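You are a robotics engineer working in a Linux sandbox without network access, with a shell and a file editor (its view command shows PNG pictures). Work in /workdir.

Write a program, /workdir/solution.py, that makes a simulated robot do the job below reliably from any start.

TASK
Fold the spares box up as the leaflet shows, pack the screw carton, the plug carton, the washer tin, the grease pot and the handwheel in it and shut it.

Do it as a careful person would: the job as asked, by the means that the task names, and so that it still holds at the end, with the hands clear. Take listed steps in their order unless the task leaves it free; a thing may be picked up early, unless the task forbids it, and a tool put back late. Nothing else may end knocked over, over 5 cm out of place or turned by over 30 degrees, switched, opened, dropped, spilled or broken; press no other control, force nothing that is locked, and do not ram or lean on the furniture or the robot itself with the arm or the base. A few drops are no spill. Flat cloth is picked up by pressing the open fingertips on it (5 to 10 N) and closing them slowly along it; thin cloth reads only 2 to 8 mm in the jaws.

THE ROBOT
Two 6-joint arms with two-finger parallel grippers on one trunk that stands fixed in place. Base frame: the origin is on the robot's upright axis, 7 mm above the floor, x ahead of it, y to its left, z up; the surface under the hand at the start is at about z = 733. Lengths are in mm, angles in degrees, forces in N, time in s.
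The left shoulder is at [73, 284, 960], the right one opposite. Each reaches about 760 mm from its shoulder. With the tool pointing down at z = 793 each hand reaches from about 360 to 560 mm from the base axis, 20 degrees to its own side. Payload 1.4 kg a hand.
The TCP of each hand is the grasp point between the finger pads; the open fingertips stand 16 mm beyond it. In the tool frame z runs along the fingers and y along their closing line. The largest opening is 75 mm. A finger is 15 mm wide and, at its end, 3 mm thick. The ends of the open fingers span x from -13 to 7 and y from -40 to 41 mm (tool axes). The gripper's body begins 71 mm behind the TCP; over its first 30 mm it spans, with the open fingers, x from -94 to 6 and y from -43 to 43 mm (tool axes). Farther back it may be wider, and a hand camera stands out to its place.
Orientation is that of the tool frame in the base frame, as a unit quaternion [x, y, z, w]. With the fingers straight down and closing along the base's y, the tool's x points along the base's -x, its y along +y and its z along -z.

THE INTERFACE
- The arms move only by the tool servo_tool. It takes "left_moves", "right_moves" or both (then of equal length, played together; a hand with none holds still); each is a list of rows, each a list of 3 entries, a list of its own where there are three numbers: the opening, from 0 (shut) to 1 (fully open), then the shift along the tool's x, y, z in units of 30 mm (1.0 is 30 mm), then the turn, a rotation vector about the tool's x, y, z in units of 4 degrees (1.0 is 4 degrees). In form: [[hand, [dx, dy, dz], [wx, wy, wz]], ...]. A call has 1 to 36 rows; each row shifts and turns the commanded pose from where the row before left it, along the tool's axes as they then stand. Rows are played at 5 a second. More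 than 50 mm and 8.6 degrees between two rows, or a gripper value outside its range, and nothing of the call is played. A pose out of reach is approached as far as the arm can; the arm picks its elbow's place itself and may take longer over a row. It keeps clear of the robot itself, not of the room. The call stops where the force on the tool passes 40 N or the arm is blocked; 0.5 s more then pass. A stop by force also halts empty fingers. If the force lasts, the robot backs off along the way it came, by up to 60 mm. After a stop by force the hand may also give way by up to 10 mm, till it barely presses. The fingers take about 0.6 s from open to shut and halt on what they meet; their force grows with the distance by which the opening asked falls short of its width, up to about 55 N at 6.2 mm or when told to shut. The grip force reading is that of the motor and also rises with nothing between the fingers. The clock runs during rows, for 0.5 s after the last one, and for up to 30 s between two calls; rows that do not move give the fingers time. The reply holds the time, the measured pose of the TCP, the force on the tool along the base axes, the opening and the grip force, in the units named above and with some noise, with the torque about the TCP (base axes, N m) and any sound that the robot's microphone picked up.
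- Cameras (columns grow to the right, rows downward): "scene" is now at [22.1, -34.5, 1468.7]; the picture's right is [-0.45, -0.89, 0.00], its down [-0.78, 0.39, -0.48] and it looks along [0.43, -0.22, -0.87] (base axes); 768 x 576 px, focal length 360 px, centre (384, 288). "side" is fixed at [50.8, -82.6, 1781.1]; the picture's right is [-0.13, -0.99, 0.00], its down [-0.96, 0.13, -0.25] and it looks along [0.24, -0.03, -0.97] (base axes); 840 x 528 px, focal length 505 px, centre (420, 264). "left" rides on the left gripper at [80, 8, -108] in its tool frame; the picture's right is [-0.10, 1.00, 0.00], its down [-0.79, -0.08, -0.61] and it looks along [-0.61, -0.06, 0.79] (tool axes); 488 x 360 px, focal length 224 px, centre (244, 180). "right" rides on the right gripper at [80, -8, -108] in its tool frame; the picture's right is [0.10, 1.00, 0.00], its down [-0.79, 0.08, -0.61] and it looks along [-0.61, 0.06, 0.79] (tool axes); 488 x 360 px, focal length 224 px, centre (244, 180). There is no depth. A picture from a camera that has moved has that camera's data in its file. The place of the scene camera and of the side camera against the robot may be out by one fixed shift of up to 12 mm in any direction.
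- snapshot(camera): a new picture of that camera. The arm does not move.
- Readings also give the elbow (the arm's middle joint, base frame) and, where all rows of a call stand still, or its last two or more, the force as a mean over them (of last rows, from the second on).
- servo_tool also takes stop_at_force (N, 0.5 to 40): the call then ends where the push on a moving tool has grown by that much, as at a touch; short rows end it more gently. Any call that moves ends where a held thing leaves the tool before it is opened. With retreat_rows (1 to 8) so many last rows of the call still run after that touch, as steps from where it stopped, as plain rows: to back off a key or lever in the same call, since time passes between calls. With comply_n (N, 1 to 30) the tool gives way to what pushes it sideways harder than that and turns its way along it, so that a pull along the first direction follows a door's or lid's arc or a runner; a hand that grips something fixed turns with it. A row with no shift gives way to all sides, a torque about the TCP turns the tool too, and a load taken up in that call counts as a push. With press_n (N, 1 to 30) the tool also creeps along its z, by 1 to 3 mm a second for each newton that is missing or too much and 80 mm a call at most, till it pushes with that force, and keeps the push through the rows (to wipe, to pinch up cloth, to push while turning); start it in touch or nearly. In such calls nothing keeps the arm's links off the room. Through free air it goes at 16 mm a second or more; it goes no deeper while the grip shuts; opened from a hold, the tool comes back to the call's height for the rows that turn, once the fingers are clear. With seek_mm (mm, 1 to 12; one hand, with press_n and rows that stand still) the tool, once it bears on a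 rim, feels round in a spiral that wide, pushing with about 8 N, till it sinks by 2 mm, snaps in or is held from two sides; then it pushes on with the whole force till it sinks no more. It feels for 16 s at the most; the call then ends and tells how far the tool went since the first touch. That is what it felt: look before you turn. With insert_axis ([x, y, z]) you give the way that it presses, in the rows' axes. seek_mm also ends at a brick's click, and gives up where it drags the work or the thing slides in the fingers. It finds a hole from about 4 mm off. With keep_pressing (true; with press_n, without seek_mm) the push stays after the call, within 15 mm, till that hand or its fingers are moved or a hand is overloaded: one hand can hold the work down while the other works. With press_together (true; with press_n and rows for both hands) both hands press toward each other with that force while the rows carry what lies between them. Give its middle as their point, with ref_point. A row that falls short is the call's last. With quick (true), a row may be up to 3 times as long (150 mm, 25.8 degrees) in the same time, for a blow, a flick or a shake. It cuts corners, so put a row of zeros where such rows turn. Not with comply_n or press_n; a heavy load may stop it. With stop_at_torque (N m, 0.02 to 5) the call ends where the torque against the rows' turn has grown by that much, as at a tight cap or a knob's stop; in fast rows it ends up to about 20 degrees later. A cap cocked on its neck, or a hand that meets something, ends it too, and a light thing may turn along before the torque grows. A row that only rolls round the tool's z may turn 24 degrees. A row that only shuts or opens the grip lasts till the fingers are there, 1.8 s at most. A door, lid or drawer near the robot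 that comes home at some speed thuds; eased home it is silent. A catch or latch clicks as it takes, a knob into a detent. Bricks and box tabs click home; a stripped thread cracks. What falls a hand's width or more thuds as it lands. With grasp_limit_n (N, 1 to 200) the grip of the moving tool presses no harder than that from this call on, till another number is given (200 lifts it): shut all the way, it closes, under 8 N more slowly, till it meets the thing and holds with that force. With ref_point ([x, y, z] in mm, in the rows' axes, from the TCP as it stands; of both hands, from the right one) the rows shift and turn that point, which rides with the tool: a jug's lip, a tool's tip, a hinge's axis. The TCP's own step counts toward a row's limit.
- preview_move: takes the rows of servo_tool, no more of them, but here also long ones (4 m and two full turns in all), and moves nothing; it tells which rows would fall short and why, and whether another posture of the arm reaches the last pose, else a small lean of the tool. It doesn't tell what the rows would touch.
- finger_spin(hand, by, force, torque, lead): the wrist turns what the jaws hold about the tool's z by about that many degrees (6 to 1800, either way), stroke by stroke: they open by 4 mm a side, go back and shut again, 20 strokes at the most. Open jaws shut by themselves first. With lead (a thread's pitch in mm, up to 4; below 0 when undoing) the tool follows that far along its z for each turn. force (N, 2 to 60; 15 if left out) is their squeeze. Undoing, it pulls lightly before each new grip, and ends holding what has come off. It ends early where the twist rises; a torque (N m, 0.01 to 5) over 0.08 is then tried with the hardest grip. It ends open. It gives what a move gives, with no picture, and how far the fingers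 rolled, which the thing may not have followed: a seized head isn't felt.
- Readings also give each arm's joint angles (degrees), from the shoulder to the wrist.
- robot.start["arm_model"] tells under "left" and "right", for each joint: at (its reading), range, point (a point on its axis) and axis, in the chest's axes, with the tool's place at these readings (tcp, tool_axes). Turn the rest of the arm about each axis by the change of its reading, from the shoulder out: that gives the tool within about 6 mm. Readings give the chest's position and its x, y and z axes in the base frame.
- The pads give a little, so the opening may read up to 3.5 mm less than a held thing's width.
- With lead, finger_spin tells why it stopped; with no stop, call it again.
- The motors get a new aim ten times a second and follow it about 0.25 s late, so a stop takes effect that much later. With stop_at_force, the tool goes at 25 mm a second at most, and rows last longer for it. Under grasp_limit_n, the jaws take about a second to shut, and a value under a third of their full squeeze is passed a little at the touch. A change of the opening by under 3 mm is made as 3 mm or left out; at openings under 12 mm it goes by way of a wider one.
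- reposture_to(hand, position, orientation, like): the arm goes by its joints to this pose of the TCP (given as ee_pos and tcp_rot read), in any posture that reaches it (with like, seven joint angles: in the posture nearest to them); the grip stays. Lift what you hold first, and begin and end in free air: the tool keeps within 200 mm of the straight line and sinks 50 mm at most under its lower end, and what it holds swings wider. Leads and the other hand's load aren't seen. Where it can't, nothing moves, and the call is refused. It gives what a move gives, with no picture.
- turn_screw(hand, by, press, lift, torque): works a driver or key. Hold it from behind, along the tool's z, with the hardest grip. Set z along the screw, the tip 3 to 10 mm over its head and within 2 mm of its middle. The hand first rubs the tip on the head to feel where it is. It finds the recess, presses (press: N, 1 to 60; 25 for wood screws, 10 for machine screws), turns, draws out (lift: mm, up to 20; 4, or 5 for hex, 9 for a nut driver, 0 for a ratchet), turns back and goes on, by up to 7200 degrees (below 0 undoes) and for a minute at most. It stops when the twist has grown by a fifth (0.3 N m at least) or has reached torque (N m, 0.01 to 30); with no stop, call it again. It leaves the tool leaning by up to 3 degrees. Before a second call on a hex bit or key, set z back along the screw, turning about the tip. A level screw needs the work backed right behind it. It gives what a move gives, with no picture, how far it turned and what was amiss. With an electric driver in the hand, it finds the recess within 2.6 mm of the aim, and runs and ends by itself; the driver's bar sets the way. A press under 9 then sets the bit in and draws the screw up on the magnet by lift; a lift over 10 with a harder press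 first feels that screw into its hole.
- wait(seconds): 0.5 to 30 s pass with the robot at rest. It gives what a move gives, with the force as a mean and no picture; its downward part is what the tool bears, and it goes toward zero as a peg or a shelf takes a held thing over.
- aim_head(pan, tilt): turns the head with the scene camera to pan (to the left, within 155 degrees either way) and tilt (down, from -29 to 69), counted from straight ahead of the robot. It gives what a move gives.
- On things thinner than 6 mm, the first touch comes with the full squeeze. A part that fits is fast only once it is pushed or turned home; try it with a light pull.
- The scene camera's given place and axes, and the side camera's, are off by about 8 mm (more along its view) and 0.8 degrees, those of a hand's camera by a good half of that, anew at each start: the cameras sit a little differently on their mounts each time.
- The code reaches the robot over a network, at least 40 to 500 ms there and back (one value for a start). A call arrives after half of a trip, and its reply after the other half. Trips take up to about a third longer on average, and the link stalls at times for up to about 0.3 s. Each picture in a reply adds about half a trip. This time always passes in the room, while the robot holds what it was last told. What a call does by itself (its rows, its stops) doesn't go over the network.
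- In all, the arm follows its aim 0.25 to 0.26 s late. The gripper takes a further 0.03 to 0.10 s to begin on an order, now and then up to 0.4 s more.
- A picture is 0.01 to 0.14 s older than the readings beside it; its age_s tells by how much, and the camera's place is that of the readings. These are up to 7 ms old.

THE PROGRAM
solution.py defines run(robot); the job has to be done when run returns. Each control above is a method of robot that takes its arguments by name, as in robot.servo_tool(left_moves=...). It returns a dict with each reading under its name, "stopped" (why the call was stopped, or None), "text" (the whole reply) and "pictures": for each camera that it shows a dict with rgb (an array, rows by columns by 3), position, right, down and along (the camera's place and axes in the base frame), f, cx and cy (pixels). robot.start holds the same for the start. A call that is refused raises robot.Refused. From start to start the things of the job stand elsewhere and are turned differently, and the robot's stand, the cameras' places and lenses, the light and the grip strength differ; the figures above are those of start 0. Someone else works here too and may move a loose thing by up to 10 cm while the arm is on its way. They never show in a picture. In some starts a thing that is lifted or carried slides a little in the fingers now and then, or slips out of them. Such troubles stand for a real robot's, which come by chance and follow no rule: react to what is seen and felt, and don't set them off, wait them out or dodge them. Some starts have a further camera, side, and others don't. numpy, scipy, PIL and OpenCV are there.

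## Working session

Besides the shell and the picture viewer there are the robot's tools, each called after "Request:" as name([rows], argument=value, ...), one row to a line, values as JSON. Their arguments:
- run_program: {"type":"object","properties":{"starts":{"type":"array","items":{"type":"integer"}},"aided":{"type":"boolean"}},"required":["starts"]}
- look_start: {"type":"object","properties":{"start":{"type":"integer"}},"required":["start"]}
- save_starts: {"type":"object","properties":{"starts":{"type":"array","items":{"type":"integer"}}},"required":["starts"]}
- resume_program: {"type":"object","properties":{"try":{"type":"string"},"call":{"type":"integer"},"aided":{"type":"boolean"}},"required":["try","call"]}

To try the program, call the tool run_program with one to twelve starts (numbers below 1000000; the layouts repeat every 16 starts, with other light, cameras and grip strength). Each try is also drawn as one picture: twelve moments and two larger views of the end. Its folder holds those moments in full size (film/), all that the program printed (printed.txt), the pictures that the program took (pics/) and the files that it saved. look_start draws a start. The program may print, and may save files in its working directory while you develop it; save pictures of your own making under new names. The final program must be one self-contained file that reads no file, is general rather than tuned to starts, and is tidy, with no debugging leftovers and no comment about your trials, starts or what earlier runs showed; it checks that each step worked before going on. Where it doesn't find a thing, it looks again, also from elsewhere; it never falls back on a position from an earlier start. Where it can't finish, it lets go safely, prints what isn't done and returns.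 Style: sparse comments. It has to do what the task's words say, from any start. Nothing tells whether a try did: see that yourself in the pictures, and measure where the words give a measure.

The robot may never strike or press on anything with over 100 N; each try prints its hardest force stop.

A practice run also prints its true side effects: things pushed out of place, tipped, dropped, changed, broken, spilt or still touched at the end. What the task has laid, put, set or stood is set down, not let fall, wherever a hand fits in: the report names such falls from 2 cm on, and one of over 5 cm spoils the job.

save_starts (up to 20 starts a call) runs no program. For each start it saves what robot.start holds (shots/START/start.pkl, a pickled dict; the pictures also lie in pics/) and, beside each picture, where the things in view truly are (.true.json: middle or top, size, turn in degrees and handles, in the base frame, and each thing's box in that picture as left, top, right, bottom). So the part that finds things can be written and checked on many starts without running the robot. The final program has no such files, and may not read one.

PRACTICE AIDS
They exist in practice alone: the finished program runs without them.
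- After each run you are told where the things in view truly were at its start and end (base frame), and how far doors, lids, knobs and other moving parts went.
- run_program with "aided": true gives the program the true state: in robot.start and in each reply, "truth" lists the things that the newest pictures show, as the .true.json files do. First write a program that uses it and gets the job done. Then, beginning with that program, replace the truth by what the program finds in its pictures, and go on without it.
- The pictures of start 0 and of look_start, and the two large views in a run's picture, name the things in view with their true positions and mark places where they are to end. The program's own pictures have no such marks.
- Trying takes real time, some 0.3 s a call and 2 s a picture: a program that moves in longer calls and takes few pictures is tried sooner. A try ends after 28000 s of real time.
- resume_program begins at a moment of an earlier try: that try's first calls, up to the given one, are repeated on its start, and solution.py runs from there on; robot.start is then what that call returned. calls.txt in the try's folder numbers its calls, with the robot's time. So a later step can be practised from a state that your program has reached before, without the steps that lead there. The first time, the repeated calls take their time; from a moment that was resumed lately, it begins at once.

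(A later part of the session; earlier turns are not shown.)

```bash
cd /workdir && cat src/e_job.py && cat src/x_practice.py
```

```text
# ---------------------------------------------------------------- folding

TRACE = lambda *a: None
SHUT_END = np.array([(x, y, 16.0) for x in (6, -7) for y in (2.7, -2.7)])
SHUT_TAPER = np.array([(x, y, -1.0) for x in (0.01, -0.66) for y in (0.19, -0.19)])
ALL_CARD = ("bench", *PANELS)
ATTITUDES = [(leaning(yaw, toward, lean), lean) for lean in (0, 17, 34)
             for toward in range(0, 360 if lean else 1, 45) for yaw in range(0, 360, 45)]


def lowest(R, width=0.0):
    """The point of the fingertips that touches a level surface first."""
    return TIP - np.clip(10 * R[2], -1, 1) * (5, 2 + width / 2, 0)


def holds(rig, box, spots, force, against=0 * Z):
    options = []
    for hand, spot, (R, lean) in product(HANDS, spots, ATTITUDES):
        down = Step(box.at(*spot, CARD), R, 0, lowest(R), speed=30)
        options.append(Option(hand, [down.but(p=down.p - 70 * R[:, 2]), down, down.but(push=against - force * Z), down.but(push=-force * Z)], lean / 8))
    return rig.rate(options, ["bench"] + [name for name in PANELS if box.pose(name)[1][2, 2] > 0.98], box)


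@contextmanager
def holding(rig, work, hold):
    rig.park(work.hand)
    rig.travel(hold.hand, hold.steps[0])
    rig.move(hold.hand, hold.steps[1::2])
    rig.travel(work.hand, work.steps[0])
    rig.hold = hold
    yield
    rig.hold = None
    rig.park(work.hand)
    rig.move(hold.hand, hold.steps[1::-1])


def sprung(angle):
    """Where a crease comes to rest that has been bent this far."""
    return max(0.63 * (angle - 14), 0)


class Hinge:
    """A crease, and steps for an open hand that reaches across it. A positive roll turns it the way the card folds."""

    def __init__(self, box, name, way=(0, 1, 0)):
        self.origin, self.axes = box.crease(name)
        self.along, self.flip, self.pitch = way

    def out(self, angle):
        return self.axes @ rot(Y, -angle)[:, 0]

    def point(self, angle, radius):
        return self.origin + self.axes[:, 1] * self.along + self.out(angle) * radius - self.out(angle + 90) * CARD / 2

    def polar(self, p):
        x, _, z = (p - self.origin) @ self.axes
        radius = np.hypot(x, z)
        return wrap(np.degrees(np.arctan2(z, x) + CARD / 2 / radius) - 90) + 90, radius

    def step(self, p, roll, width, finger=1, depth=0.0, **more):
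        """The pad of the outer (1) or the inner (-1) finger at p, so far from its end."""
        R = self.axes @ rot(Y, -roll) @ rot(X, self.pitch) @ leaning(90 * self.flip)
        up = R.T @ self.out(roll + 90)
        across = finger * np.sign(R[:, 1] @ self.axes[:, 0]) * width / 2
        return Step(p, R, width, TIP + (-5 * np.clip(10 * up[0], -1, 1), across, 0) + depth * up, **more)


def bend(rig, hand, hinge, steps, most, inward=0.0):
    """Takes a finger round a crease and back, pushing harder while it lags. Returns how far the card was bent."""
    arm, more, peak, done = rig.arms[hand], np.zeros(3), 0.0, []
    for step in steps:
        aim, radius = hinge.polar(step.p)
        axes = hinge.axes @ rot(Y, -aim)
        for _ in range(5):
            done.append(step.but(push=step.push + axes @ (more - X * inward * max(more[2], 0))))
            rig.move(hand, done[-1:])
            off = (step.p - arm.reached(done[-1])) @ axes
            TRACE(rig, hand, hinge, done[-1], off, more)
            if abs(off[0]) > 14 or off[2] < -20:
                print('slip', round(peak), off, end=' ')
                rig.move(hand, [step.but(p=arm.pose(at=step.at)[0], push=0 * Z)])
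                return peak
            peak = max(peak, hinge.polar(arm.reached(done[-1]))[0])
            more = np.clip(more + (0.05, 0.1, 0.25) * off, (-1.5, -3, -most), (1.5 * (not inward), 3, most))
            if off[2] < (2 if step is steps[-1] else 5):
                break
    print(f'peak {peak:.0f} more {more[2]:.1f} n{len(done)}', end=' '); brief(rig, hand, hinge.name, done[-1])
    back = [step for step in done[::-1] if hinge.polar(step.p)[0] > sprung(peak)]
    rig.move(hand, [step.but(push=share * step.push, speed=60, hold=0) for step, share in zip(back, np.linspace(0.6, 0, len(back)))])
    return peak


def lift_steps(hinge, span, force, start, end, lean=None):
    """The outer finger slides along the bench to a panel's edge, leans on it and takes it up by friction."""
    lean = lean or max((2.3 if start < 3 else 1.6) * force, 7)
    edge = hinge.step(hinge.point(0, span), -8, 55, speed=30)
    beside = edge.but(p=edge.p + 9 * hinge.out(0))
    steps = [beside.but(p=beside.p + 35 * Z), beside, beside.but(push=-5 * Z, hold=1), edge.but(push=-lean * hinge.out(0) - 3 * Z, hold=2)]
    for angle in np.linspace(0, end, 2 + int(end / 6))[1:]:
        push = force * min(angle / 14, 1) * hinge.out(angle + 90) - lean * hinge.out(angle)
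        steps.append(hinge.step(hinge.point(angle, span), -8, 55, push=push, speed=15))
    return steps


def sweep_steps(hinge, span, force, start, end):
    """The outer finger comes down beside a raised panel and takes it on round its crease."""
    depth = min(span * np.sin(np.radians(start)), 15.0)
    edge = hinge.step(hinge.point(start, span), -8, 55, depth=depth, speed=30)
    beside = edge.but(p=edge.p + 9 * hinge.out(0))
    steps = [beside.but(p=beside.p + (depth + 25) * Z), beside, edge, edge.but(push=-force * np.cos(np.radians(start)) * hinge.out(0))]
    for angle in np.linspace(start, end, 2 + int((end - start) / 13))[1:]:
        roll, width = np.interp(angle, (start, start + 60), (-8, 4)), np.interp(angle, (40, 90), (55, 32))
        push = force * min(0.2 + (angle - start) / (15 + start / 2), 1) * (1 + angle / 500) * hinge.out(angle + 90)
        push -= force * max(np.cos(np.radians(angle)), 0.2) * hinge.out(angle)
        if angle < 90 + roll:
            steps.append(hinge.step(hinge.point(angle, span), roll, width, depth=depth, push=push, speed=35))
        else:
            steps.append(hinge.step(hinge.point(angle, span - depth), roll, width, push=push * span / (span - depth), speed=35))
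    return steps


def plan_sweep(rig, box, name, span, force, alongs, spots):
    options = []
    for way in product(alongs, (1, -1), range(-30, 31, 10)):
        hinge = Hinge(box, name, way)
        steps = lift_steps(hinge, span, force, 0, 20)[:4] + sweep_steps(hinge, span, force, 25, 160)[:2:-3][::-1]
        options += [Option(hand, steps, abs(way[2]) / 6 + abs(way[0]) / 40, way) for hand in HANDS]
    return rig.pair(rig.rate(options, ALL_CARD, box), holds(rig, box, spots, 19, 1.4 * force * box.crease(name)[1][:, 0]))


def turn_up(rig, name, span, force, goal, alongs, spots):
    eyes = rig.eyes
    work, hold, _ = plan_sweep(rig, rig.box, name, span, force, alongs, spots)
    print('\n', name, work.hand, work.way, round(_), rig.box.axes.T @ (hold.steps[1].p - rig.box.centre), end=': ')
    with holding(rig, work, hold):
        beyond = 14 + goal / 0.63
        eyes.tracker.doubt(3, 1)
        eyes.track("scene", work.hand)
        for _ in range(9):
            hinge, start = Hinge(rig.box, name, work.way), rig.box.angles[name]; hinge.name = name
            end = 21 if start < 3 else 45 if start < 12 else beyond
            steps = (lift_steps if start < 12 else sweep_steps)(hinge, span, force, start, end)
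            rig.move(work.hand, steps[:4])
            rest = max(start, sprung(bend(rig, work.hand, hinge, steps[4:], 1.2 * force)))
            beside = hinge.step(hinge.point(rest, span) + 12 * hinge.out(0), -8, 55)
            rig.move(work.hand, [beside, beside.but(p=beside.p + 40 * Z)])
            rest = eyes.gauge(name, work.hand)
            print('rest', round(rest), end=' || ')
            if rest > goal - 5:
                break
            if end > 90:
                beyond = min(end + (goal - rest), 176)
    show(rig)


def poke(p, R, way, depth, **more):
    """The shut fingers reach so deep beside an upright panel and touch it over p."""
    corners = (SHUT_END - TIP + np.multiply.outer((0, depth / -R[2, 2]), SHUT_TAPER)).reshape(-1, 3) @ R.T * (1, 1, 0)
    middle = corners.mean(0)
    return Step(p, R, 0, TIP + (middle + way * ((corners - middle) @ way).max()) @ R, **more)


def ear_steps(box, name, way, end, count=12):
    """The shut fingers take an ear round, drawing a little toward its crease so that it clears the base."""
    side, (R, share) = PANELS[name][0], way
    hinge, start = Hinge(box.folded({side: 87}), name), box.angles[name]
    turn = -share * np.sign(hinge.axes[2, 1])
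    steps = [poke(hinge.point(angle, 44 - angle * (0.1 - 0.07 * share)) + 5 * Z, rot(Z, turn * (angle - 70)) @ R, hinge.out(angle + 90), 17,
                  speed=40, push=hinge.out(angle + 90) * (angle - start) / 100) for angle in np.linspace(start, end, count)]
    beside = steps[0].but(p=steps[0].p - hinge.out(start + 90) * (12 + 0.8 * max(87 - box.angles[side], 0)))
    return [beside.but(p=beside.p + 45 * Z), beside, *steps]


def plan_ear(rig, box, name, end):
    options = []
    for (R, lean), share in product(ATTITUDES, (0, 0.5)):
        steps = ear_steps(box, name, (R, share), end, 4)
        jut = max(np.linalg.norm(step.at - TIP) for step in steps)
        options += [Option(hand, steps, lean / 8 + max(jut - 9, 0) ** 2 / 15, (R, share)) for hand in HANDS]
    return rig.pair(rig.rate(options, (name, PANELS[name][0]), box), holds(rig, box, list(product((-55, 55), (-165, -55, 55, 116))), 16))


def turn_in(rig, name, end=148):
    work, hold, _ = plan_ear(rig, rig.box, name, end)
    print('\n', name, work.hand, work.way[0][:, 2] @ rig.box.axes * 10, work.way[1], round(work.cost), round(_), end=': ')
    with holding(rig, work, hold):
        rig.eyes.tracker.doubt(3, 1)
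        rig.eyes.track("scene", work.hand)
        steps = ear_steps(rig.box, name, work.way, end); hinge = Hinge(rig.box.folded({PANELS[name][0]: 87}), name); hinge.name = name
        rig.move(work.hand, steps[:3])
        bend(rig, work.hand, hinge, steps[3:], 4, 0.7)
        p, R = rig.arms[work.hand].pose(at=TIP)
        rig.move(work.hand, [Step(p + 45 * Z, R, 0)])
        rig.eyes.gauge(name, work.hand)
    show(rig)


def drag(rig, centre, yaw):
    box, goal = rig.box, rig.box.moved(centre, yaw)
    options = []
    for hand, x, y, turn, pitch in product(HANDS, (-40, 20), (-40, 40), range(0, 360, 30), (-20, 0, 20)):
        a, b = (Step(each.at(x, y, CARD), each.axes @ leaning(turn) @ rot(Y, pitch), OPEN, TIP - 5 * np.sign(pitch) * X, speed=30) for each in (box, goal))
        pull = 4.5 * unit(b.p - a.p) - 9 * Z
        options.append(Option(hand, [a.but(p=a.p + 70 * Z), a, a.but(push=-9 * Z), a.but(push=pull), b.but(push=pull), b.but(push=-9 * Z), b, b.but(p=b.p + 70 * Z)], abs(pitch) / 5))
    best = rig.choose(options, ALL_CARD)
    rig.park(OTHER[best.hand])
    rig.travel(best.hand, best.steps[0])
    rig.move(best.hand, best.steps[1:])
    rig.box = goal


def carries(box, goal):
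    options = []
    for name, along, flip, pitch in product(("left side", "right side"), (-50, 0, 50), (1, -1), range(-30, 31, 15)):
        angle = box.angles[name]
        if angle > 70:
            a, b = (hinge.step(hinge.point(angle, 24) + hinge.out(angle + 90) * CARD / 2, angle - 90, 0, speed=35)
                    for hinge in (Hinge(each, name, (along, flip, pitch)) for each in (box, goal)))
            steps = [a.but(p=a.p + 55 * Z, width=36), a.but(width=36), a.but(hold=6), b.but(hold=2), b.but(width=36, hold=3), b.but(p=b.p + 55 * Z, width=36)]
            options += [Option(hand, steps, abs(pitch) / 6 + abs(along) / 30) for hand in HANDS]
    return options


def carry(rig, centre, yaw):
    goal = rig.box.moved(centre, yaw)
    best = rig.choose(carries(rig.box, goal), ALL_CARD)
    rig.park(OTHER[best.hand])
    rig.travel(best.hand, best.steps[0])
    rig.move(best.hand, best.steps[1:], 25)
    rig.box = goal

np.set_printoptions(precision=1, suppress=True, linewidth=200)
import pickle, os


class Spy:
    """Passes calls on, keeps the truth and the numbers of the calls."""
    def __init__(s, robot): s.robot, s.start, s.Refused, s.n, s.T, s.fresh, s.last = robot, robot.start, robot.Refused, 0, {}, {}, None
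    def __getattr__(s, name):
        def call(**k):
            s.n += 1; s.last = r = getattr(s.robot, name)(**k)
            if name == 'snapshot':
                for t in r.get('truth', []): k = t['name'].replace('spares box ', ''); s.T[k] = t; s.fresh[k] = s.n
            for line in r['text'].split('\n'):
                if 'sound' in line.lower() or 'heard' in line.lower(): print(f'[{s.n} {line[:90]}]', end=' ')
            return r
        return call


def save(rig, eyes, tag):
    S = dict(arms=rig.arms, box=rig.box, bench=rig.bench, walls=rig.walls), {k: (s.foot, s.yaw) for k, s in rig.spares.items()}, dict(tracker=eyes.tracker, casts=eyes.casts, mounts=eyes.mounts)
    def flat(o):
        if isinstance(o, dict): return {k: flat(v) for k, v in o.items()}
        if isinstance(o, (Arm, Box, Tracker, Build)): return {'__c': type(o).__name__, **flat(vars(o))}
        return o
    pickle.dump([flat(x) for x in S], open(f'{tag}.pkl', 'wb')); print(f'<{tag}@{rig.robot.n}>')


def begin(robot, state=None):
    if 't' not in robot.start: robot.start = robot.wait(seconds=0.5)
    rig = Rig(Spy(robot)); eyes = rig.eyes = Eyes(rig)
    if state:
        def un(o):
            if not isinstance(o, dict): return o
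            d = {k: un(v) for k, v in o.items()}
            if '__c' not in d: return d
            c = globals()[d.pop('__c')]; x = c.__new__(c); vars(x).update(d); return x
        import base64, zlib
        a, s, e = map(un, pickle.loads(zlib.decompress(base64.b85decode(state)))); vars(rig).update(a); vars(eyes).update(e)
        for k, sp in spares().items():
            if k in s: sp.foot, sp.yaw = s[k]; rig.spares[k] = sp
    else:
        eyes.survey()
        for h in HANDS: eyes.calibrate(h)
        eyes.look_round(); save(rig, eyes, 'cal')
    return rig, eyes


def short(k): return ''.join(w[0] for w in k.split())


def peek(rig, *names, cams=('left', 'right', 'scene')):
    n = rig.robot.n
    for c in cams:
        rig.robot.snapshot(camera=c)
        if names and all(rig.robot.fresh.get(k, 0) > n for k in names): break
    return [rig.robot.T[k]['now'] if rig.robot.fresh.get(k, 0) > n else None for k in names]


def adopt(rig):
    rig.box = rig.box.folded({k: t['now'] for k, t in rig.robot.T.items() if 'now' in t and k in PANELS})


def show(rig, tag=''):
    T, b = rig.robot.T, rig.box; t = T.get('spares box')
    print('SHOW', tag, t and (t['centre'][:2], t['yaw'], t['tilt']), b.centre, round(b.yaw, 1), ' '.join(f"{short(k)}={T[k]['now']:.0f}/{a:.0f}" for k, a in b.angles.items() if k in T and max(abs(T[k]['now']), abs(a)) > 1.5))


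def say(rig, hand, step, tag=''):
    a = rig.arms[hand]; b = rig.box; p, R = a.pose(at=step.at)
    print(tag, hand[0], 'at', (b.axes.T @ (p - b.centre)).round(), 'err', (b.axes.T @ (p - step.p)).round(), 'F', (b.axes.T @ a.force).round(), end=' ')


def run(robot):
    import traceback
    try:
        main(*begin(robot, STATE))
    except Exception as e:
        print('\nERR', repr(e), [f'{f.name}:{f.lineno}' for f in traceback.extract_tb(e.__traceback__)][1:])


DATA = []


def true_gauge(eyes, name, hand):
    rig = eyes.rig; eyes.tracker.doubt(6, 3, {k: 1 for k in list(PANELS)[1:]})
    views = [eyes.view(c) for c in ('scene', OTHER[hand], hand)]; adopt(rig); true = rig.box.angles
    n = [eyes.fit(v) for v in views]
    if n[0] == 0 or n[2] == 0: print('fit', n, end=' ')
    DATA.append((name, true, vars(rig.box), [(v.camera, v.picture, v.cast, vars(eyes.tracker.lens(v))) for v in views], {h: (a.build.angles(a.q), a.opening) for h, a in rig.arms.items()}))
    pickle.dump(DATA, open('gauge.pkl', 'wb'))
    return rig.box.angles[name]


Eyes.gauge = true_gauge


def brief(rig, h, name, step):
    """angle, (radius, along, angle) of the finger, force on the card (radial, along, tangential)"""
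    th, = peek(rig, name, cams=(h, OTHER[h], 'scene')); o, A = rig.box.crease(name); a = rig.arms[h]; d = A.T @ (a.pose(at=step.at)[0] - o)
    t = rig.robot.T['spares box']['tilt']; f = (A @ rot(Y, -(th or 0))).T @ -a.force
    print(th and round(th), f'r{np.hypot(d[0], d[2]):.0f} y{d[1]:.0f} a{np.degrees(np.arctan2(d[2], d[0])):.0f} F{f[0]:.0f},{f[1]:.0f},{f[2]:.0f} H{np.linalg.norm(rig.arms[OTHER[h]].force):.0f}' + (f' tilt{t}' if t else ''), end=' | '); return th


def goto(rig, gap, u, dy):
    m, B, h = rig.bench[0]; c = B @ (m @ B[:, 0] + h[0] - 271 - gap, u, rig.box.centre[2]); yaw = bearing(B[:, 0]) + dy
    for _ in range(3):
        if np.linalg.norm(c - rig.box.centre) < 12 and abs(yaw - rig.box.yaw) < 4: break
        (carry if max(rig.box.angles.values()) > 70 else drag)(rig, c, yaw); rig.eyes.tracker.doubt(15, 8)
        for hand in HANDS: rig.park(hand)
        print('drag', rig.eyes.track('scene'), (rig.box.centre - c)[:2].round(), round(rig.box.yaw - yaw), end=' ')


def tracing(*names):
    global TRACE
    def TRACE(rig, h, hinge, step, off, more):
        th = peek(rig, *names, cams=(h, OTHER[h], 'scene')); aim = hinge.polar(step.p)[0]; f = (hinge.axes @ rot(Y, -aim)).T @ -rig.arms[h].force
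        print(f'\n{aim:.0f}:', *[t and round(t) for t in th], 'off%.0f,%.0f,%.0f' % tuple(off), f'm{more[2]:.1f}', 'F%.0f,%.0f,%.0f' % tuple(f), end='')
```

```bash
cd /workdir && cat src/a_kin.py src/b_box.py src/c_rig.py
```

```text
"""Folds the spares box, packs the five spares in it and shuts it. Lengths in mm, angles in degrees."""
from contextlib import contextmanager, suppress
from itertools import product

import cv2
import numpy as np
from scipy.ndimage import map_coordinates
from scipy.optimize import least_squares
from scipy.sparse.csgraph import dijkstra
from scipy.spatial.transform import Rotation as Rot


class Failed(Exception):
    """A step could not be done."""


# ---------------------------------------------------------------- kinematics

HANDS = ("left", "right")
SIDE = {"left": 1.0, "right": -1.0}
OTHER = {"left": "right", "right": "left"}
X, Y, Z = np.eye(3)
DOWN = np.diag([-1.0, 1.0, -1.0])
TIP = 16.0 * Z
OPEN = 75.0
Q_LOW = np.array([-148.0, -88, 20, -88, 2, -118])
Q_HIGH = np.array([173.0, 118, 175, 88, 178, 118])


def unit(v):
    return v / np.maximum(np.linalg.norm(v, axis=-1, keepdims=True), 1e-9)


def rot(axis, deg):
    x, y, z = axis
    K, angle = np.array([[0, -z, y], [z, 0, -x], [-y, x, 0]]), np.radians(deg)[..., None, None]
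    return np.eye(3) + np.sin(angle) * K + (1 - np.cos(angle)) * (K @ K)


def turned(vector):
    return Rot.from_rotvec(vector, degrees=True).as_matrix()


def heading(deg):
    return np.array([np.cos(np.radians(deg)), np.sin(np.radians(deg)), 0.0])


def bearing(v):
    return np.degrees(np.arctan2(v[1], v[0]))


def wrap(deg, period=360.0):
    return (deg + period / 2) % period - period / 2


def leaning(yaw, toward=0.0, lean=0.0):
    """The tool down and turned by yaw, its fingers then swung toward a bearing."""
    return rot(heading(toward - 90), lean) @ rot(Z, yaw) @ DOWN


def ik(hand, p, R):
    """Joint angles for poses of the TCP; the elbow's is out of range where the arm is too short."""
    s = SIDE[hand]
    w = p - 166.2 * R[..., 2] - 44.0 * R[..., 0] - (60.0, 300.0 * s, 960.0)
    pan = np.arctan2(w[..., 1], w[..., 0])
    L = rot(Z, -np.degrees(pan)) @ R
    swing = np.arcsin(np.clip(L[..., 1, 2], -1, 1))
    dip = np.pi / 2 - np.arctan2(L[..., 0, 2], -L[..., 2, 2])
    roll = np.arctan2(L[..., 1, 0], L[..., 1, 1])
    r = np.hypot(w[..., 0], w[..., 1]) - 20.0 - 74.0 * np.cos(dip)
    h = w[..., 2] + 74.0 * np.sin(dip)
    upper, fore, kink = 264.0, np.hypot(245.0, 60.0), np.arctan2(60.0, 245.0)
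    stretch = (r * r + h * h - upper ** 2 - fore ** 2) / (2 * upper * fore)
    bend = np.arccos(np.clip(stretch, -1, 1))
    q2 = np.arctan2(r, h) - np.arctan2(fore * np.sin(bend), upper + fore * np.cos(bend))
    q3 = bend + kink - np.maximum(stretch - 1, 0)
    return np.degrees(np.stack([-s * pan, q2, q3, dip - q2 - q3 + np.pi / 2, np.pi / 2 + s * swing, -s * roll], -1))


def frames(hand, q):
    """Points on the six joint axes, the axes, and the pose of the TCP."""
    s = SIDE[hand]
    R = rot(Z, -s * q[..., 0])
    points = [0 * R[..., 0] + (60.0, 300.0 * s, 960.0)]
    axes = [-s * R[..., 2]] + [R[..., 1]] * 3
    for link, turn in (((20.0, 0, 0), q[..., 1]), ((0, 0, 264.0), q[..., 2] - 90), ((245.0, 0, 60.0), q[..., 3])):
        points.append(points[-1] + R @ link)
        R = R @ rot(Y, turn)
    points += [points[-1] + 74.0 * R[..., 0]] * 2
    axes.append(s * R[..., 2])
    R = R @ rot(Z, s * (q[..., 4] - 90))
    axes.append(-s * R[..., 0])
    R = R @ rot(X, -s * q[..., 5]) @ np.array([[0, 0, 1.0], [0, 1, 0], [-1, 0, 0]])
    return np.stack(points, -2), np.stack(axes, -2), points[-1] + R @ (44.0, 0, 166.2), R


def sag(hand, q):
    """How far the links' weight bends the arm beyond its readings."""
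    points, axes, p, R = frames(hand, q)
    centres = np.concatenate([(points[..., 1:4, :] + points[..., 2:5, :]) / 2, (p + R @ (-44, 0, -120))[..., None, :]], -2)
    levers = np.cross(centres[..., None, :, :] - points[..., None, :], axes[..., None, :])[..., 2]
    borne = np.arange(6)[:, None] < (2, 3, 4, 6)
    return (levers * borne) @ (1.4, 1.0, 0.45, 1.0) * np.array([0, 1, 1, 8, 8, 8]) / 1000


# Balls (x, y, z, radius) in the tool frame that cover a finger, and the gripper with its camera.
FINGER_BALLS = np.array([(1, 1.5, 11, 5), (0, 3, 0, 6), (-11, 3, 0, 6), (-2, 5, -16, 8), (-20, 5, -16, 8),
                         (-4, 8, -34, 10), (-30, 8, -34, 10), (-2, 14, -54, 12), (-34, 14, -62, 13),
                         (-59, 9, -51, 14), (-85, 15, -62, 12)], float)
BODY_BALLS = np.array([(x, y, -83, 14 if y else 19) for x in (-10, -44, -79) for y in (-30, 0, 30)]
                      + [(-44, 0, -115, 32), (-43, 0, -160, 34), (10, 8, -116, 12), (46, 8, -118, 16), (85, 8, -121, 18)], float)
PADS = 14


def arm_balls(hand, q, width, shift=0 * Z):
    """Centres and radii of the balls that cover an arm in each posture; the first PADS are the fingers' ends."""
    points, axes, p, R = frames(hand, q)
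    fingers = np.repeat(FINGER_BALLS, 2, 0)
    sign = np.resize([1.0, -1.0], len(fingers))
    fingers[:, 1] *= sign
    tool = np.vstack([fingers, BODY_BALLS * (1, SIDE[hand], 1, 1)])
    spread = np.r_[sign, np.zeros(len(BODY_BALLS))] * np.reshape(width, (-1, 1)) / 2
    centres = [p[:, None] + (tool[:, :3] + shift + spread[..., None] * Y) @ R.transpose(0, 2, 1)]
    links = [(points[:, 4] + SIDE[hand] * axes[:, 4] * d, 37) for d in (22, 70)]
    links += [(points[:, 3], 46), ((points[:, 3] + points[:, 4]) / 2 + SIDE[hand] * axes[:, 4] * 55, 30)]
    links += [(points[:, 3] + (points[:, 2] - points[:, 3]) * t, 34 + 12 * t) for t in np.linspace(0.15, 1, 7)]
    links += [(points[:, 2] + (points[:, 1] - points[:, 2]) * t, 42) for t in (0.15, 0.3, 0.45, 0.6)]
    centres += [c[:, None] for c, _ in links]
    return np.concatenate(centres, 1), np.r_[tool[:, 3], [r for _, r in links]]


def block(origin, axes, low, high):
    low, high = np.minimum(low, high), np.maximum(low, high)
    return origin + axes @ (low + high) / 2, axes, (high - low) / 2


def block_gaps(centres, radii, blocks):
    """Each ball's gap to the nearest block, as far as it is under 80."""
    radii = np.broadcast_to(radii, centres.shape[:-1])
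    gaps, heights = np.full(radii.shape, 80.0), centres[..., 2] - radii
    for middle, axes, half in blocks:
        near = heights - gaps < middle[2] + np.abs(axes[2]) @ half
        d = np.abs((centres[near] - middle) @ axes) - half
        out = np.maximum(d, 0)
        deep = np.maximum(np.maximum(d[:, 0], d[:, 1]), d[:, 2])
        gaps[near] = np.minimum(gaps[near], np.sqrt(np.einsum("ni,ni->n", out, out)) + np.minimum(deep, 0) - radii[near])
    return gaps


def ball_gaps(a, b, radii):
    """The gap between two arms for each pair of their postures."""
    u, v = a.reshape(-1, 3), b.reshape(-1, 3)
    d = np.sqrt(np.maximum((u * u).sum(1)[:, None] + (v * v).sum(1) - 2 * u @ v.T, 0))
    return ((d.reshape(len(a), len(radii), len(b), len(radii)) - radii).min(3) - radii[:, None]).min(1)


TRUNK = [block(0 * Z, np.eye(3), low, high) for low, high in (
    ((-65, -410, 792), (164, 410, 856)), ((-70, -45, 0), (45, 45, 1500)),
    ((-20, 225, 850), (125, 375, 1050)), ((-20, -225, 850), (125, -375, 1050)))]

# ---------------------------------------------------------------- the box

CARD = 3.0


def blank_panels():
    """For each panel: its parent, a point of its crease, the way out from the parent and its outline when flat."""
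    def band(x0, y0, x1, y1):
        return [(-x0, y0), (x0, y0), (x1, y1), (-x1, y1)]

    panels = {
        "base": (None, (0, 0), 0, band(101.5, -91.5, 101.5, 91.5)),
        "front wall": ("base", (0, -91.5), -90, band(101.5, -91.5, 101.5, -140.8)),
        "wall top": ("front wall", (0, -140.8), -90, band(97, -140.8, 97, -147.4)),
        "inner wall": ("wall top", (0, -147.4), -90, band(97, -147.4, 97, -192)),
        "back wall": ("base", (0, 91.5), 90, band(101.5, 91.5, 101.5, 140.5)),
        "lid": ("back wall", (0, 140.5), 90, band(96.5, 140.5, 96.5, 315.5)),
        "lid flap": ("lid", (0, 315.5), 90, band(92, 315.5, 80, 357.5)),
    }
    for name, s in (("left", -1), ("right", 1)):
        def mirrored(points, t=1):
            return [(s * x, t * y) for x, y in points]

        panels[name + " side"] = ("base", (101.5 * s, 0), 90 - 90 * s, mirrored([(101.5, -88), (150.5, -88), (150.5, 88), (101.5, 88)]))
        panels[name + " lid wing"] = ("lid", (96.5 * s, 228), 90 - 90 * s, mirrored(
            [(96.5, 146), (111, 155), (123, 167), (132, 180.5), (138, 194), (138, 295.5), (96.5, 309.5)]))
        for end, t in (("front", -1), ("back", 1)):
            panels[f"{name} {end} ear"] = (name + " side", (126.5 * s, 88 * t), 90 * t, mirrored(
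                [(104, 88), (148.6, 88), (148.6, 127), (139, 146), (104, 146)], t))
    return {name: (parent, np.array([*at, CARD / 2]), way, np.c_[outline, np.full(len(outline), CARD / 2)])
            for name, (parent, at, way, outline) in panels.items()}


PANELS = blank_panels()


class Box:
    """The place of the box and the angles of its creases. Its x points to the right side, its y to the back."""

    def __init__(self, centre, yaw, angles=None):
        self.centre, self.yaw, self.axes = np.array(centre, float), yaw, rot(Z, yaw)
        self.angles = dict(angles or dict.fromkeys(PANELS, 0.0))

    def moved(self, centre, yaw):
        return Box(centre, yaw, self.angles)

    def folded(self, angles):
        return Box(self.centre, self.yaw, {**self.angles, **angles})

    def at(self, x, y, z):
        return self.centre + self.axes @ (x, y, z)

    def pose(self, name):
        """Shift and turn that take a panel from the flat drawing to where it is."""
        parent, pivot, way, _ = PANELS[name]
        if parent is None:
            return self.centre, self.axes
        o, M = self.pose(parent)
        turn = rot(heading(way - 90), self.angles[name])
        return o + M @ (pivot - turn @ pivot), M @ turn

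    def crease(self, name):
        """A crease's middle and axes: x out of the parent panel, y along the crease, z to the inside of the box."""
        parent, pivot, way, _ = PANELS[name]
        o, M = self.pose(parent)
        return o + M @ pivot, M @ rot(Z, way)

    def outline(self, name):
        o, M = self.pose(name)
        return o + PANELS[name][3] @ M.T

    def blocks(self, without=()):
        return [block(*self.pose(name), flat.min(0) - Z * CARD / 2, flat.max(0) + Z * CARD / 2)
                for name, (_, _, _, flat) in PANELS.items() if name not in without]


# ---------------------------------------------------------------- moving the arms

LAG = np.array([0.28, 0.68, 0.5, 0.45, 0.45, 0.43])
BACKLASH = np.array([0.15, 0.03, 0.02, 0.02, 0.06, 0.05])
STIFFNESS = np.array([80, 80, 80, 10, 10, 10]) * 1e3
FLEX = np.array([0.4, 0.45, 0.05])
HOME = np.array([0.0, -8.0, 118.0, 70.0, 90.0, 0.0])
RADII = arm_balls("left", HOME[None], 0)[1]
BULK = [22, 24, 28, 30, 31, 32, 35, 36, 37, 38]


class Step:
    """A waypoint: the tool's point `at` comes to p, turned as R, and pushes there with the force `push`."""

    def __init__(self, p, R, width, at=TIP, push=0 * Z, speed=60.0, hold=0):
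        self.p, self.R, self.width, self.at, self.push, self.speed, self.hold = p, R, width, at, push, speed, hold

    def but(self, **changes):
        return Step(**{**vars(self), **changes})


class Option:
    """One way for a hand to do something, given by its key steps."""

    def __init__(self, hand, steps, cost=0.0, way=None):
        self.hand, self.steps, self.cost, self.way = hand, steps, cost, way
        self.merit, self.balls = -np.inf, None


class Build:
    """How an arm differs from its drawing: in its joints' zeros and play, at its shoulder and at its tool."""

    def __init__(self, hand, errors):
        zeros, play, shift, tilt, self.tool = np.split(errors, (6, 12, 15, 17))
        shoulder = np.array([60.0, 300.0 * SIDE[hand], 960.0])
        self.hand, self.offsets, self.tilt = hand, zeros + play, turned([*tilt, 0])
        self.shift = shift + shoulder - self.tilt @ shoulder

    def angles(self, q):
        return q + self.offsets + sag(self.hand, q + self.offsets)

    def pose(self, q):
        p, R = frames(self.hand, self.angles(q))[2:]
        return (p + R @ self.tool) @ self.tilt.T + self.shift, self.tilt @ R

    def joints(self, p, R):
        R = self.tilt.T @ R
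        q = ik(self.hand, (p - self.shift) @ self.tilt - R @ self.tool, R)
        return q - self.offsets - sag(self.hand, q)

    def balls(self, q, width):
        centres, radii = arm_balls(self.hand, self.angles(q), width, self.tool)
        return centres @ self.tilt.T + self.shift, radii


class Arm:
    """One arm: its readings and what it has been told."""

    def __init__(self, name, reply):
        self.name = name
        self.build, self.doubt = Build(name, np.zeros(20)), 30.0
        self.read(reply)
        self.width = self.opening
        self.rebase()

    def read(self, reply):
        self.q = ik(self.name, np.array(reply[self.name + "_ee_pos"]), Rot.from_quat(reply[self.name + "_tcp_rot"]).as_matrix())
        self.opening = reply[self.name + "_opening"]
        self.force = np.array(reply.get(self.name + "_mean force", reply[self.name + "_ft_force"]))

    def rebase(self):
        self.aim, self.told = self.q, self.q
        self.push, self.lead = np.zeros(3), np.zeros(6)

    def posture(self):
        return self.q - BACKLASH * self.lead / LAG

    def pose(self, q=None, at=0 * Z):
        p, R = self.build.pose(self.posture() if q is None else q)
        return p + R @ at, R

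    def reached(self, step):
        """Where a step's point truly is: under a push the hand also bends in a way that isn't read."""
        p, R = self.pose(at=step.at)
        return p - R @ (FLEX * (step.push @ R))

    def joints(self, p, R):
        return self.build.joints(p, R)

    def strain(self, q, at, push):
        """How far the soft joints must be told beyond q to push with this force."""
        points, axes, p, R = frames(self.name, q + self.build.offsets)
        levers = np.cross(axes, (p + np.einsum("...ij,...j", R, at))[..., None, :] - points)
        return np.degrees(np.einsum("...ij,...j", levers, push) / STIFFNESS)

    def rows(self, steps):
        """The joint angles to be told, the opening and the push, for each fifth of a second."""
        rows = []
        for step in steps:
            p0, R0 = self.pose(self.aim, step.at)
            turn = Rot.from_matrix(R0.T @ step.R).as_rotvec(degrees=True)
            goal = self.joints(step.p - step.R @ step.at, step.R)
            n = 1 + int(max(np.linalg.norm(step.p - p0) * 5 / step.speed, np.linalg.norm(turn) / 5,
                            np.abs(goal - self.aim).max() / 5, np.linalg.norm(step.push - self.push) / 4))
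            t = np.arange(1, n + 1) / n
            R = R0 @ turned(np.outer(t, turn))
            aims = self.joints(p0 + np.outer(t, step.p - p0) - R @ step.at, R)
            rows += self.follow(aims, step.width, step.at, self.push + np.outer(t, step.push - self.push))
            rows += rows[-1:] * step.hold
        return rows

    def follow(self, aims, width, at=TIP, pushes=0 * Z):
        rows, pushes = [], np.broadcast_to(pushes, (len(aims), 3))
        for aim, push, strain in zip(aims, pushes, self.strain(aims, at, pushes)):
            self.lead = np.clip(self.lead + 2.0 * (aim - self.aim), -LAG, LAG)
            self.aim, self.push, self.width = aim, push, width
            rows.append((np.clip(aim + self.lead + strain, Q_LOW, Q_HIGH), width, push))
        return rows


class Rig:
    """Both arms and what stands round them."""

    def __init__(self, robot):
        self.robot = robot
        self.arms = {hand: Arm(hand, robot.start) for hand in HANDS}
        self.box, self.bench, self.walls, self.spares = None, [], [], {}
        self.hold, self.heard = None, ""

    def play(self, rows, **options):
        moves = {hand: [] for hand in rows}
        for row in zip(*rows.values()):
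            for parts in range(1, 40):
                p, R = (np.array(part) for part in zip(*(frames(hand, np.linspace(self.arms[hand].told, told, parts + 1))[2:]
                                                         for hand, (told, _, _) in zip(rows, row))))
                shifts = np.einsum("hnji,hnj->hni", R[:, :-1], np.diff(p, axis=1)) / 30
                turns = np.array([Rot.from_matrix(each[:-1].transpose(0, 2, 1) @ each[1:]).as_rotvec(degrees=True) for each in R]) / 4
                if np.linalg.norm(shifts, axis=2).max() < 1.5 and np.linalg.norm(turns, axis=2).max() < 2.1:
                    break
            for hand, (told, width, _), *own in zip(rows, row, shifts.tolist(), turns.tolist()):
                moves[hand] += [[min(width / OPEN, 1.0), shift, turn] for shift, turn in zip(*own)]
                self.arms[hand].told = told
        for k in range(0, max(map(len, moves.values())), 36):
            reply = self.robot.servo_tool(**{hand + "_moves": own[k:k + 36] for hand, own in moves.items()}, **options)
            self.heard += reply["text"]
            for arm in self.arms.values():
                arm.read(reply)
            trouble = reply["stopped"] or [reply[key] for key in reply if "out of reach" in key]
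            if trouble:
                for hand in rows:
                    self.arms[hand].rebase()
                if "left the tool" in trouble:
                    return self.play({hand: own[-1:] * 3 for hand, own in rows.items()}, **options)
                raise Failed(f"the arms were stopped: {trouble}")

    def move(self, hand, steps, grip=None):
        """A hand that holds the box down meanwhile leans against this one's push."""
        rows = {hand: self.arms[hand].rows(steps)}
        if self.hold and steps:
            holder, step = self.arms[self.hold.hand], self.hold.steps[-1]
            pushes = step.push - np.array([push for _, _, push in rows[hand]]) * (0.6, 0.6, 0)
            rows[holder.name] = holder.follow(np.tile(holder.aim, (len(pushes), 1)), step.width, step.at, pushes)
        self.play(rows, **({"grasp_limit_n": grip} if grip else {}))

    def room(self, hand, aims, told, widths, touching=(), box=None):
        """The room that is left in each posture beyond what is needed, and its balls, as told and as they truly lie.

        The fingers' ends may touch the things that are named."""
        arm, box = self.arms[hand], box or self.box
        true, radii = arm.build.balls(aims, widths)
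        balls = arm_balls(hand, told, widths)[0]
        room = 4 * (np.minimum(np.minimum(aims, told) - Q_LOW, Q_HIGH - np.maximum(aims, told)).min(1) - 2)
        every = self.bench + (box.blocks() if box else []) + [spare.block() for spare in self.spares.values()]
        others = (self.bench * ("bench" not in touching) + (box.blocks(touching) if box else [])
                  + [spare.block() for name, spare in self.spares.items() if name not in touching])
        for centres, part, blocks, needed, weight in (
                (balls, slice(-11), TRUNK, 6, 1), (true, slice(None), self.walls, 12 + arm.doubt, 1),
                (true, slice(PADS, -11), every, 5 + arm.doubt, 1.5), (true, slice(PADS), others, 1 + arm.doubt, 3)):
            live = room > -25
            gaps = block_gaps(centres[live, part], radii[part], blocks)
            room[live] = np.minimum(room[live], weight * (gaps.min(1) - needed))
        return room, np.stack([balls, true], 1)

    def apart(self, hand, balls):
        """The room to spare between postures of one arm and the other arm as it stands."""
        other = self.arms[OTHER[hand]]
        told, true = arm_balls(other.name, other.told[None], other.width)[0], other.build.balls(other.q[None], other.width)[0]
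        return arm_gaps(balls, np.stack([told, true], 1)[None])[:, 0]

    def rate(self, options, touching=(), box=None, alone=True):
        """Those of the options, each of as many steps, that can be carried out: the best first."""
        rated = []
        for hand, arm in self.arms.items():
            own = [option for option in options if option.hand == hand]
            if not own:
                continue
            p, R, width, at, push = (np.array([[getattr(step, key) for step in option.steps] for option in own])
                                     for key in ("p", "R", "width", "at", "push"))
            aims = arm.joints(p - np.einsum("...ij,...j", R, at), R)
            kept = np.flatnonzero(((aims > Q_LOW) & (aims < Q_HIGH)).all((1, 2)) & (np.ptp(aims, axis=1).max(1) < 130))
            aims, width, at, push = aims[kept], width[kept], at[kept], push[kept]
            told = aims + arm.strain(aims, at, push)
            room, balls = self.room(hand, aims.reshape(-1, 6), told.reshape(-1, 6), width.ravel(), touching, box)
            for k, least, own_balls in zip(kept, room.reshape(width.shape).min(1), balls.reshape(width.shape + balls.shape[1:])):
                if least > -2 and not alone:
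                    least = min(least, self.apart(hand, own_balls).min())
                if least > -2:
                    own[k].merit, own[k].balls = merit(least) - own[k].cost, own_balls
                    rated.append(own[k])
        return sorted(rated, key=lambda option: -option.merit)

    def choose(self, options, touching=(), box=None, alone=True):
        rated = self.rate(options, touching, box, alone)
        if not rated:
            raise Failed("no hand can get there")
        return rated[0]

    def pair(self, works, holds):
        """The best of the rated options for a hand that works and one that holds against it, and their merit."""
        best, top = None, -np.inf
        for hand in HANDS:
            own = [option for option in holds if option.hand != hand][:600]
            if not own:
                continue
            merits, spots, balls = map(np.array, zip(*((hold.merit, hold.steps[1].p, hold.balls[1:3]) for hold in own)))
            for work in [option for option in works if option.hand == hand][:30]:
                hardest = max(work.steps, key=lambda step: np.hypot(*step.push[:2]))
                totals = work.merit + merits - np.abs(np.cross(spots - hardest.p, hardest.push)[:, 2]) / 70
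                left = np.flatnonzero(totals > top)
                bounds = totals[left] + merit(arm_gaps(work.balls, balls[left], BULK).min(0))
                for bound, k in sorted(zip(bounds, left), reverse=True):
                    if bound <= top:
                        break
                    total = totals[k] + merit(arm_gaps(work.balls, balls[k:k + 1]).min())
                    if total > top:
                        best, top = (work, own[k]), total
        if best is None:
            raise Failed("the two hands cannot get there together")
        return *best, top

    def route(self, hand, goal, width):
        """Joint angles along a free way to the goal, or None."""
        arm = self.arms[hand]

        def room(aims):
            left, balls = self.room(hand, aims, aims, max(width, arm.opening))
            return np.minimum(left - 8, self.apart(hand, balls))

        def line(a, b):
            far = np.linalg.norm(arm.pose(a)[0] - arm.pose(b)[0])
            return np.linspace(a, b, 2 + int(max(np.abs(b - a).max() / 3.5, far / 14)))[1:]

        ends = np.array([arm.aim, goal])
        p, R = arm.pose(ends)
        rng = np.random.default_rng(0)
        nodes = [ends, HOME[None]] + [arm.joints(p + Z * up, R) for up in (30, 70, 130)]
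        nodes += [arm.joints(p + rng.normal((0, 0, 60), 50), R) for _ in range(15)]
        nodes += [rng.dirichlet((1, 1, 0.5), 60) @ np.vstack([ends, HOME]) + rng.normal(0, 14, (60, 6))]
        nodes = np.vstack(nodes)
        free = room(nodes)
        keep = np.r_[True, True, free[2:] > 0]
        nodes, slack = nodes[keep], np.minimum(free[keep] - 2, 0)
        cost = np.linalg.norm((nodes[:, None] - nodes) * (1, 1, 1, 0.6, 0.6, 0.3), axis=2) + 8
        checked = set()
        for _ in range(250):
            before = dijkstra(cost, indices=1, return_predecessors=True)[1]
            if before[0] < 0:
                break
            way = [0]
            while way[-1] != 1:
                way.append(before[way[-1]])
            for a, b in zip(way, way[1:]):
                aims = line(nodes[a], nodes[b])
                k = np.arange(1, len(aims) + 1)
                if (a, b) not in checked and (room(aims) < np.minimum(np.minimum(slack[a] + k, slack[b] + len(k) - k), 0)).any():
                    cost[a, b] = cost[b, a] = 0
                    break
                checked.add((a, b))
            else:
                return np.vstack([line(nodes[a], nodes[b])[::-2][::-1] for a, b in zip(way, way[1:])])
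        return None

    def go(self, hand, goal, width):
        aims = self.route(hand, goal, width)
        if aims is None:
            raise Failed(f"there is no free way for the {hand} arm")
        self.play({hand: self.arms[hand].follow(aims, width)})

    def travel(self, hand, step):
        self.go(hand, self.arms[hand].joints(step.p - step.R @ step.at, step.R), step.width)

    def park(self, hand):
        aims = np.array([[pan, *HOME[1:]] for pan in (-45, -25, -5)])
        aim = aims[np.argmax(np.minimum(self.room(hand, aims, aims, OPEN)[0], 30))]
        if np.abs(self.arms[hand].aim - aim).max() > 2:
            self.go(hand, aim, self.arms[hand].width)


def arm_gaps(a, b, part=slice(None)):
    """The room between each posture a of one arm and each series of postures b of the other.

    It is the least of that as they are told, as they lie, and if the first slips to where it is told."""
    flat = b.reshape(-1, *b.shape[2:])
    gaps = [ball_gaps(a[:, i, part], flat[:, k, part], RADII[part]) - needed for i, k, needed in ((0, 0, 10), (1, 1, 12), (0, 1, 8))]
    return np.reshape(gaps, (3, len(a), *b.shape[:2])).min((0, 3))


def merit(room):
    return np.where(room > -2, -25 * np.exp(-room / 14), -np.inf)
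```

Request:
resume_program(try="046_start12", call=325, aided=true)

```text
start 12: the program ran to its end; ended at 623 s after 36 calls; force stops 0; side effects: none; picture: runs/054_start12/film.png
truly, at the start (base frame, mm): spares box middle [340.0, 34.0, 742.0], turned 44.0 degrees; screw carton middle [490.0, -228.0, 752.0], turned -105.0 degrees; spares box inside top [339.0, 35.0, 744.0], turned 44.0 degrees; plug carton middle [673.0, -34.0, 752.0], turned -43.0 degrees; washer tin middle [559.0, -162.0, 751.0], turned 178.0 degrees; grease pot middle [594.0, -225.0, 753.0], turned -139.0 degrees; handwheel middle [603.0, 69.0, 753.0], turned 52.0 degrees; spares box back wall middle [259.0, 117.0, 742.0], turned to -0.0 degrees (shut 90.0, open 0.0); spares box left front ear middle [332.0, -138.0, 742.0], turned to -0.0 degrees (shut 90.0, open 0.0); spares box right side middle [430.0, 122.0, 742.0], turned to 0.0 degrees (shut 90.0, open 0.0); spares box right back ear middle [349.0, 205.0, 742.0], turned to 0.0 degrees (shut 90.0, open 0.0); leaflet middle [459.0, 287.0, 888.0], turned -51.0 degrees; spares box left side middle [250.0, -54.0, 742.0], turned to 0.0 degrees (shut 90.0, open 0.0); spares box left back ear middle [169.0, 29.0, 742.0], turned to 0.0 degrees (shut 90.0, open 0.0); spares box front wall middle [421.0, -49.0, 742.0], turned to -0.0 degrees (shut 90.0, open 0.0); spares box lid middle [181.0, 196.0, 742.0], turned to 0.0 degrees (shut 90.0, open 0.0)
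truly, at the end (base frame, mm): spares box middle [354.0, 26.0, 742.0], turned 55.0 degrees; screw carton middle [490.0, -228.0, 752.0], turned -105.0 degrees; spares box inside top [353.0, 27.0, 744.0], turned 55.0 degrees; plug carton middle [673.0, -34.0, 752.0], turned -43.0 degrees; washer tin middle [559.0, -162.0, 751.0], turned 178.0 degrees; grease pot middle [594.0, -225.0, 753.0], turned -139.0 degrees; handwheel middle [642.0, 34.0, 753.0], turned 51.0 degrees; spares box left front ear middle [387.0, -95.0, 773.0], turned to 73.5 degrees (shut 90.0, open 0.0); spares box left side middle [292.0, -62.0, 766.0], turned to 75.9 degrees (shut 90.0, open 0.0); spares box front wall middle [449.0, -41.0, 742.0], turned to 0.4 degrees (shut 90.0, open 0.0); spares box right front ear middle [474.0, 34.0, 770.0], turned to 78.9 degrees (shut 90.0, open 0.0); spares box right side middle [414.0, 111.0, 767.0], turned to 83.8 degrees (shut 90.0, open 0.0); spares box wall top middle [472.0, -57.0, 743.0], turned to 0.4 degrees (shut 90.0, open 0.0); spares box inner wall middle [494.0, -73.0, 743.0], turned to 0.7 degrees (shut 90.0, open 0.0); spares box back wall middle [259.0, 93.0, 742.0], turned to -0.0 degrees (shut 90.0, open 0.0); spares box right back ear middle [319.0, 146.0, 769.0], turned to 70.1 degrees (shut 90.0, open 0.0)
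truly, parts that move: spares box back wall turns from 90 (shut) to 0 (open) degrees: -0 at the start, -0 to -0 on the way, -0 at the end; spares box left front ear turns from 90 (shut) to 0 (open) degrees: -0 at the start, -0 to 73.6 on the way, 73.5 at the end; spares box right side turns from 90 (shut) to 0 (open) degrees: 0 at the start, 0 to 83.8 on the way, 83.8 at the end; spares box right back ear turns from 90 (shut) to 0 (open) degrees: 0 at the start, 0 to 70.1 on the way, 70.1 at the end; spares box left side turns from 90 (shut) to 0 (open) degrees: 0 at the start, 0 to 75.9 on the way, 75.9 at the end; spares box left back ear turns from 90 (shut) to 0 (open) degrees: 0 at the start, 0 to 0 on the way, 0 at the end; spares box front wall turns from 90 (shut) to 0 (open) degrees: -0 at the start, -0 to 14.2 on the way, 0.4 at the end; spares box lid turns from 90 (shut) to 0 (open) degrees: 0 at the start, 0 to 0 on the way, 0 at the end
right (-1, 1, 0) -27.970387288988178 [-25. -78.   3.]

9: 7 2 1 off-4,-4,2 m0.0 F1,10,2
17: 14 4 3 off-5,-4,2 m0.4 F-1,8,4
26: 0 0 1 off-8,-58,-19 m1.0 F-1,-1,1
34: 0 0 1 off-8,-47,-2 m-3.0 F-0,-2,1
43: 0 0 1 off-7,-45,2 m-3.0 F-2,-3,2
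51: 0 0 1 off-8,-44,3 m-2.5 F-1,-2,1
60: 0 0 1 off-7,-44,2 m-1.9 F-2,-1,1
60: 0 0 1 off-7,-43,-0 m-1.3 F-1,-2,0peak 60 more -1.3 n8 0 r93 y-52 a60 F-1,-2,-1 H27 | SHOW  ([354.0, 26.0], 55.0, 0) [366.2  21.5 741.1] 54.9 ls=76/76 lfe=74/73 rs=84/84 rfe=79/79 rbe=70/70
<hoist@36>
```

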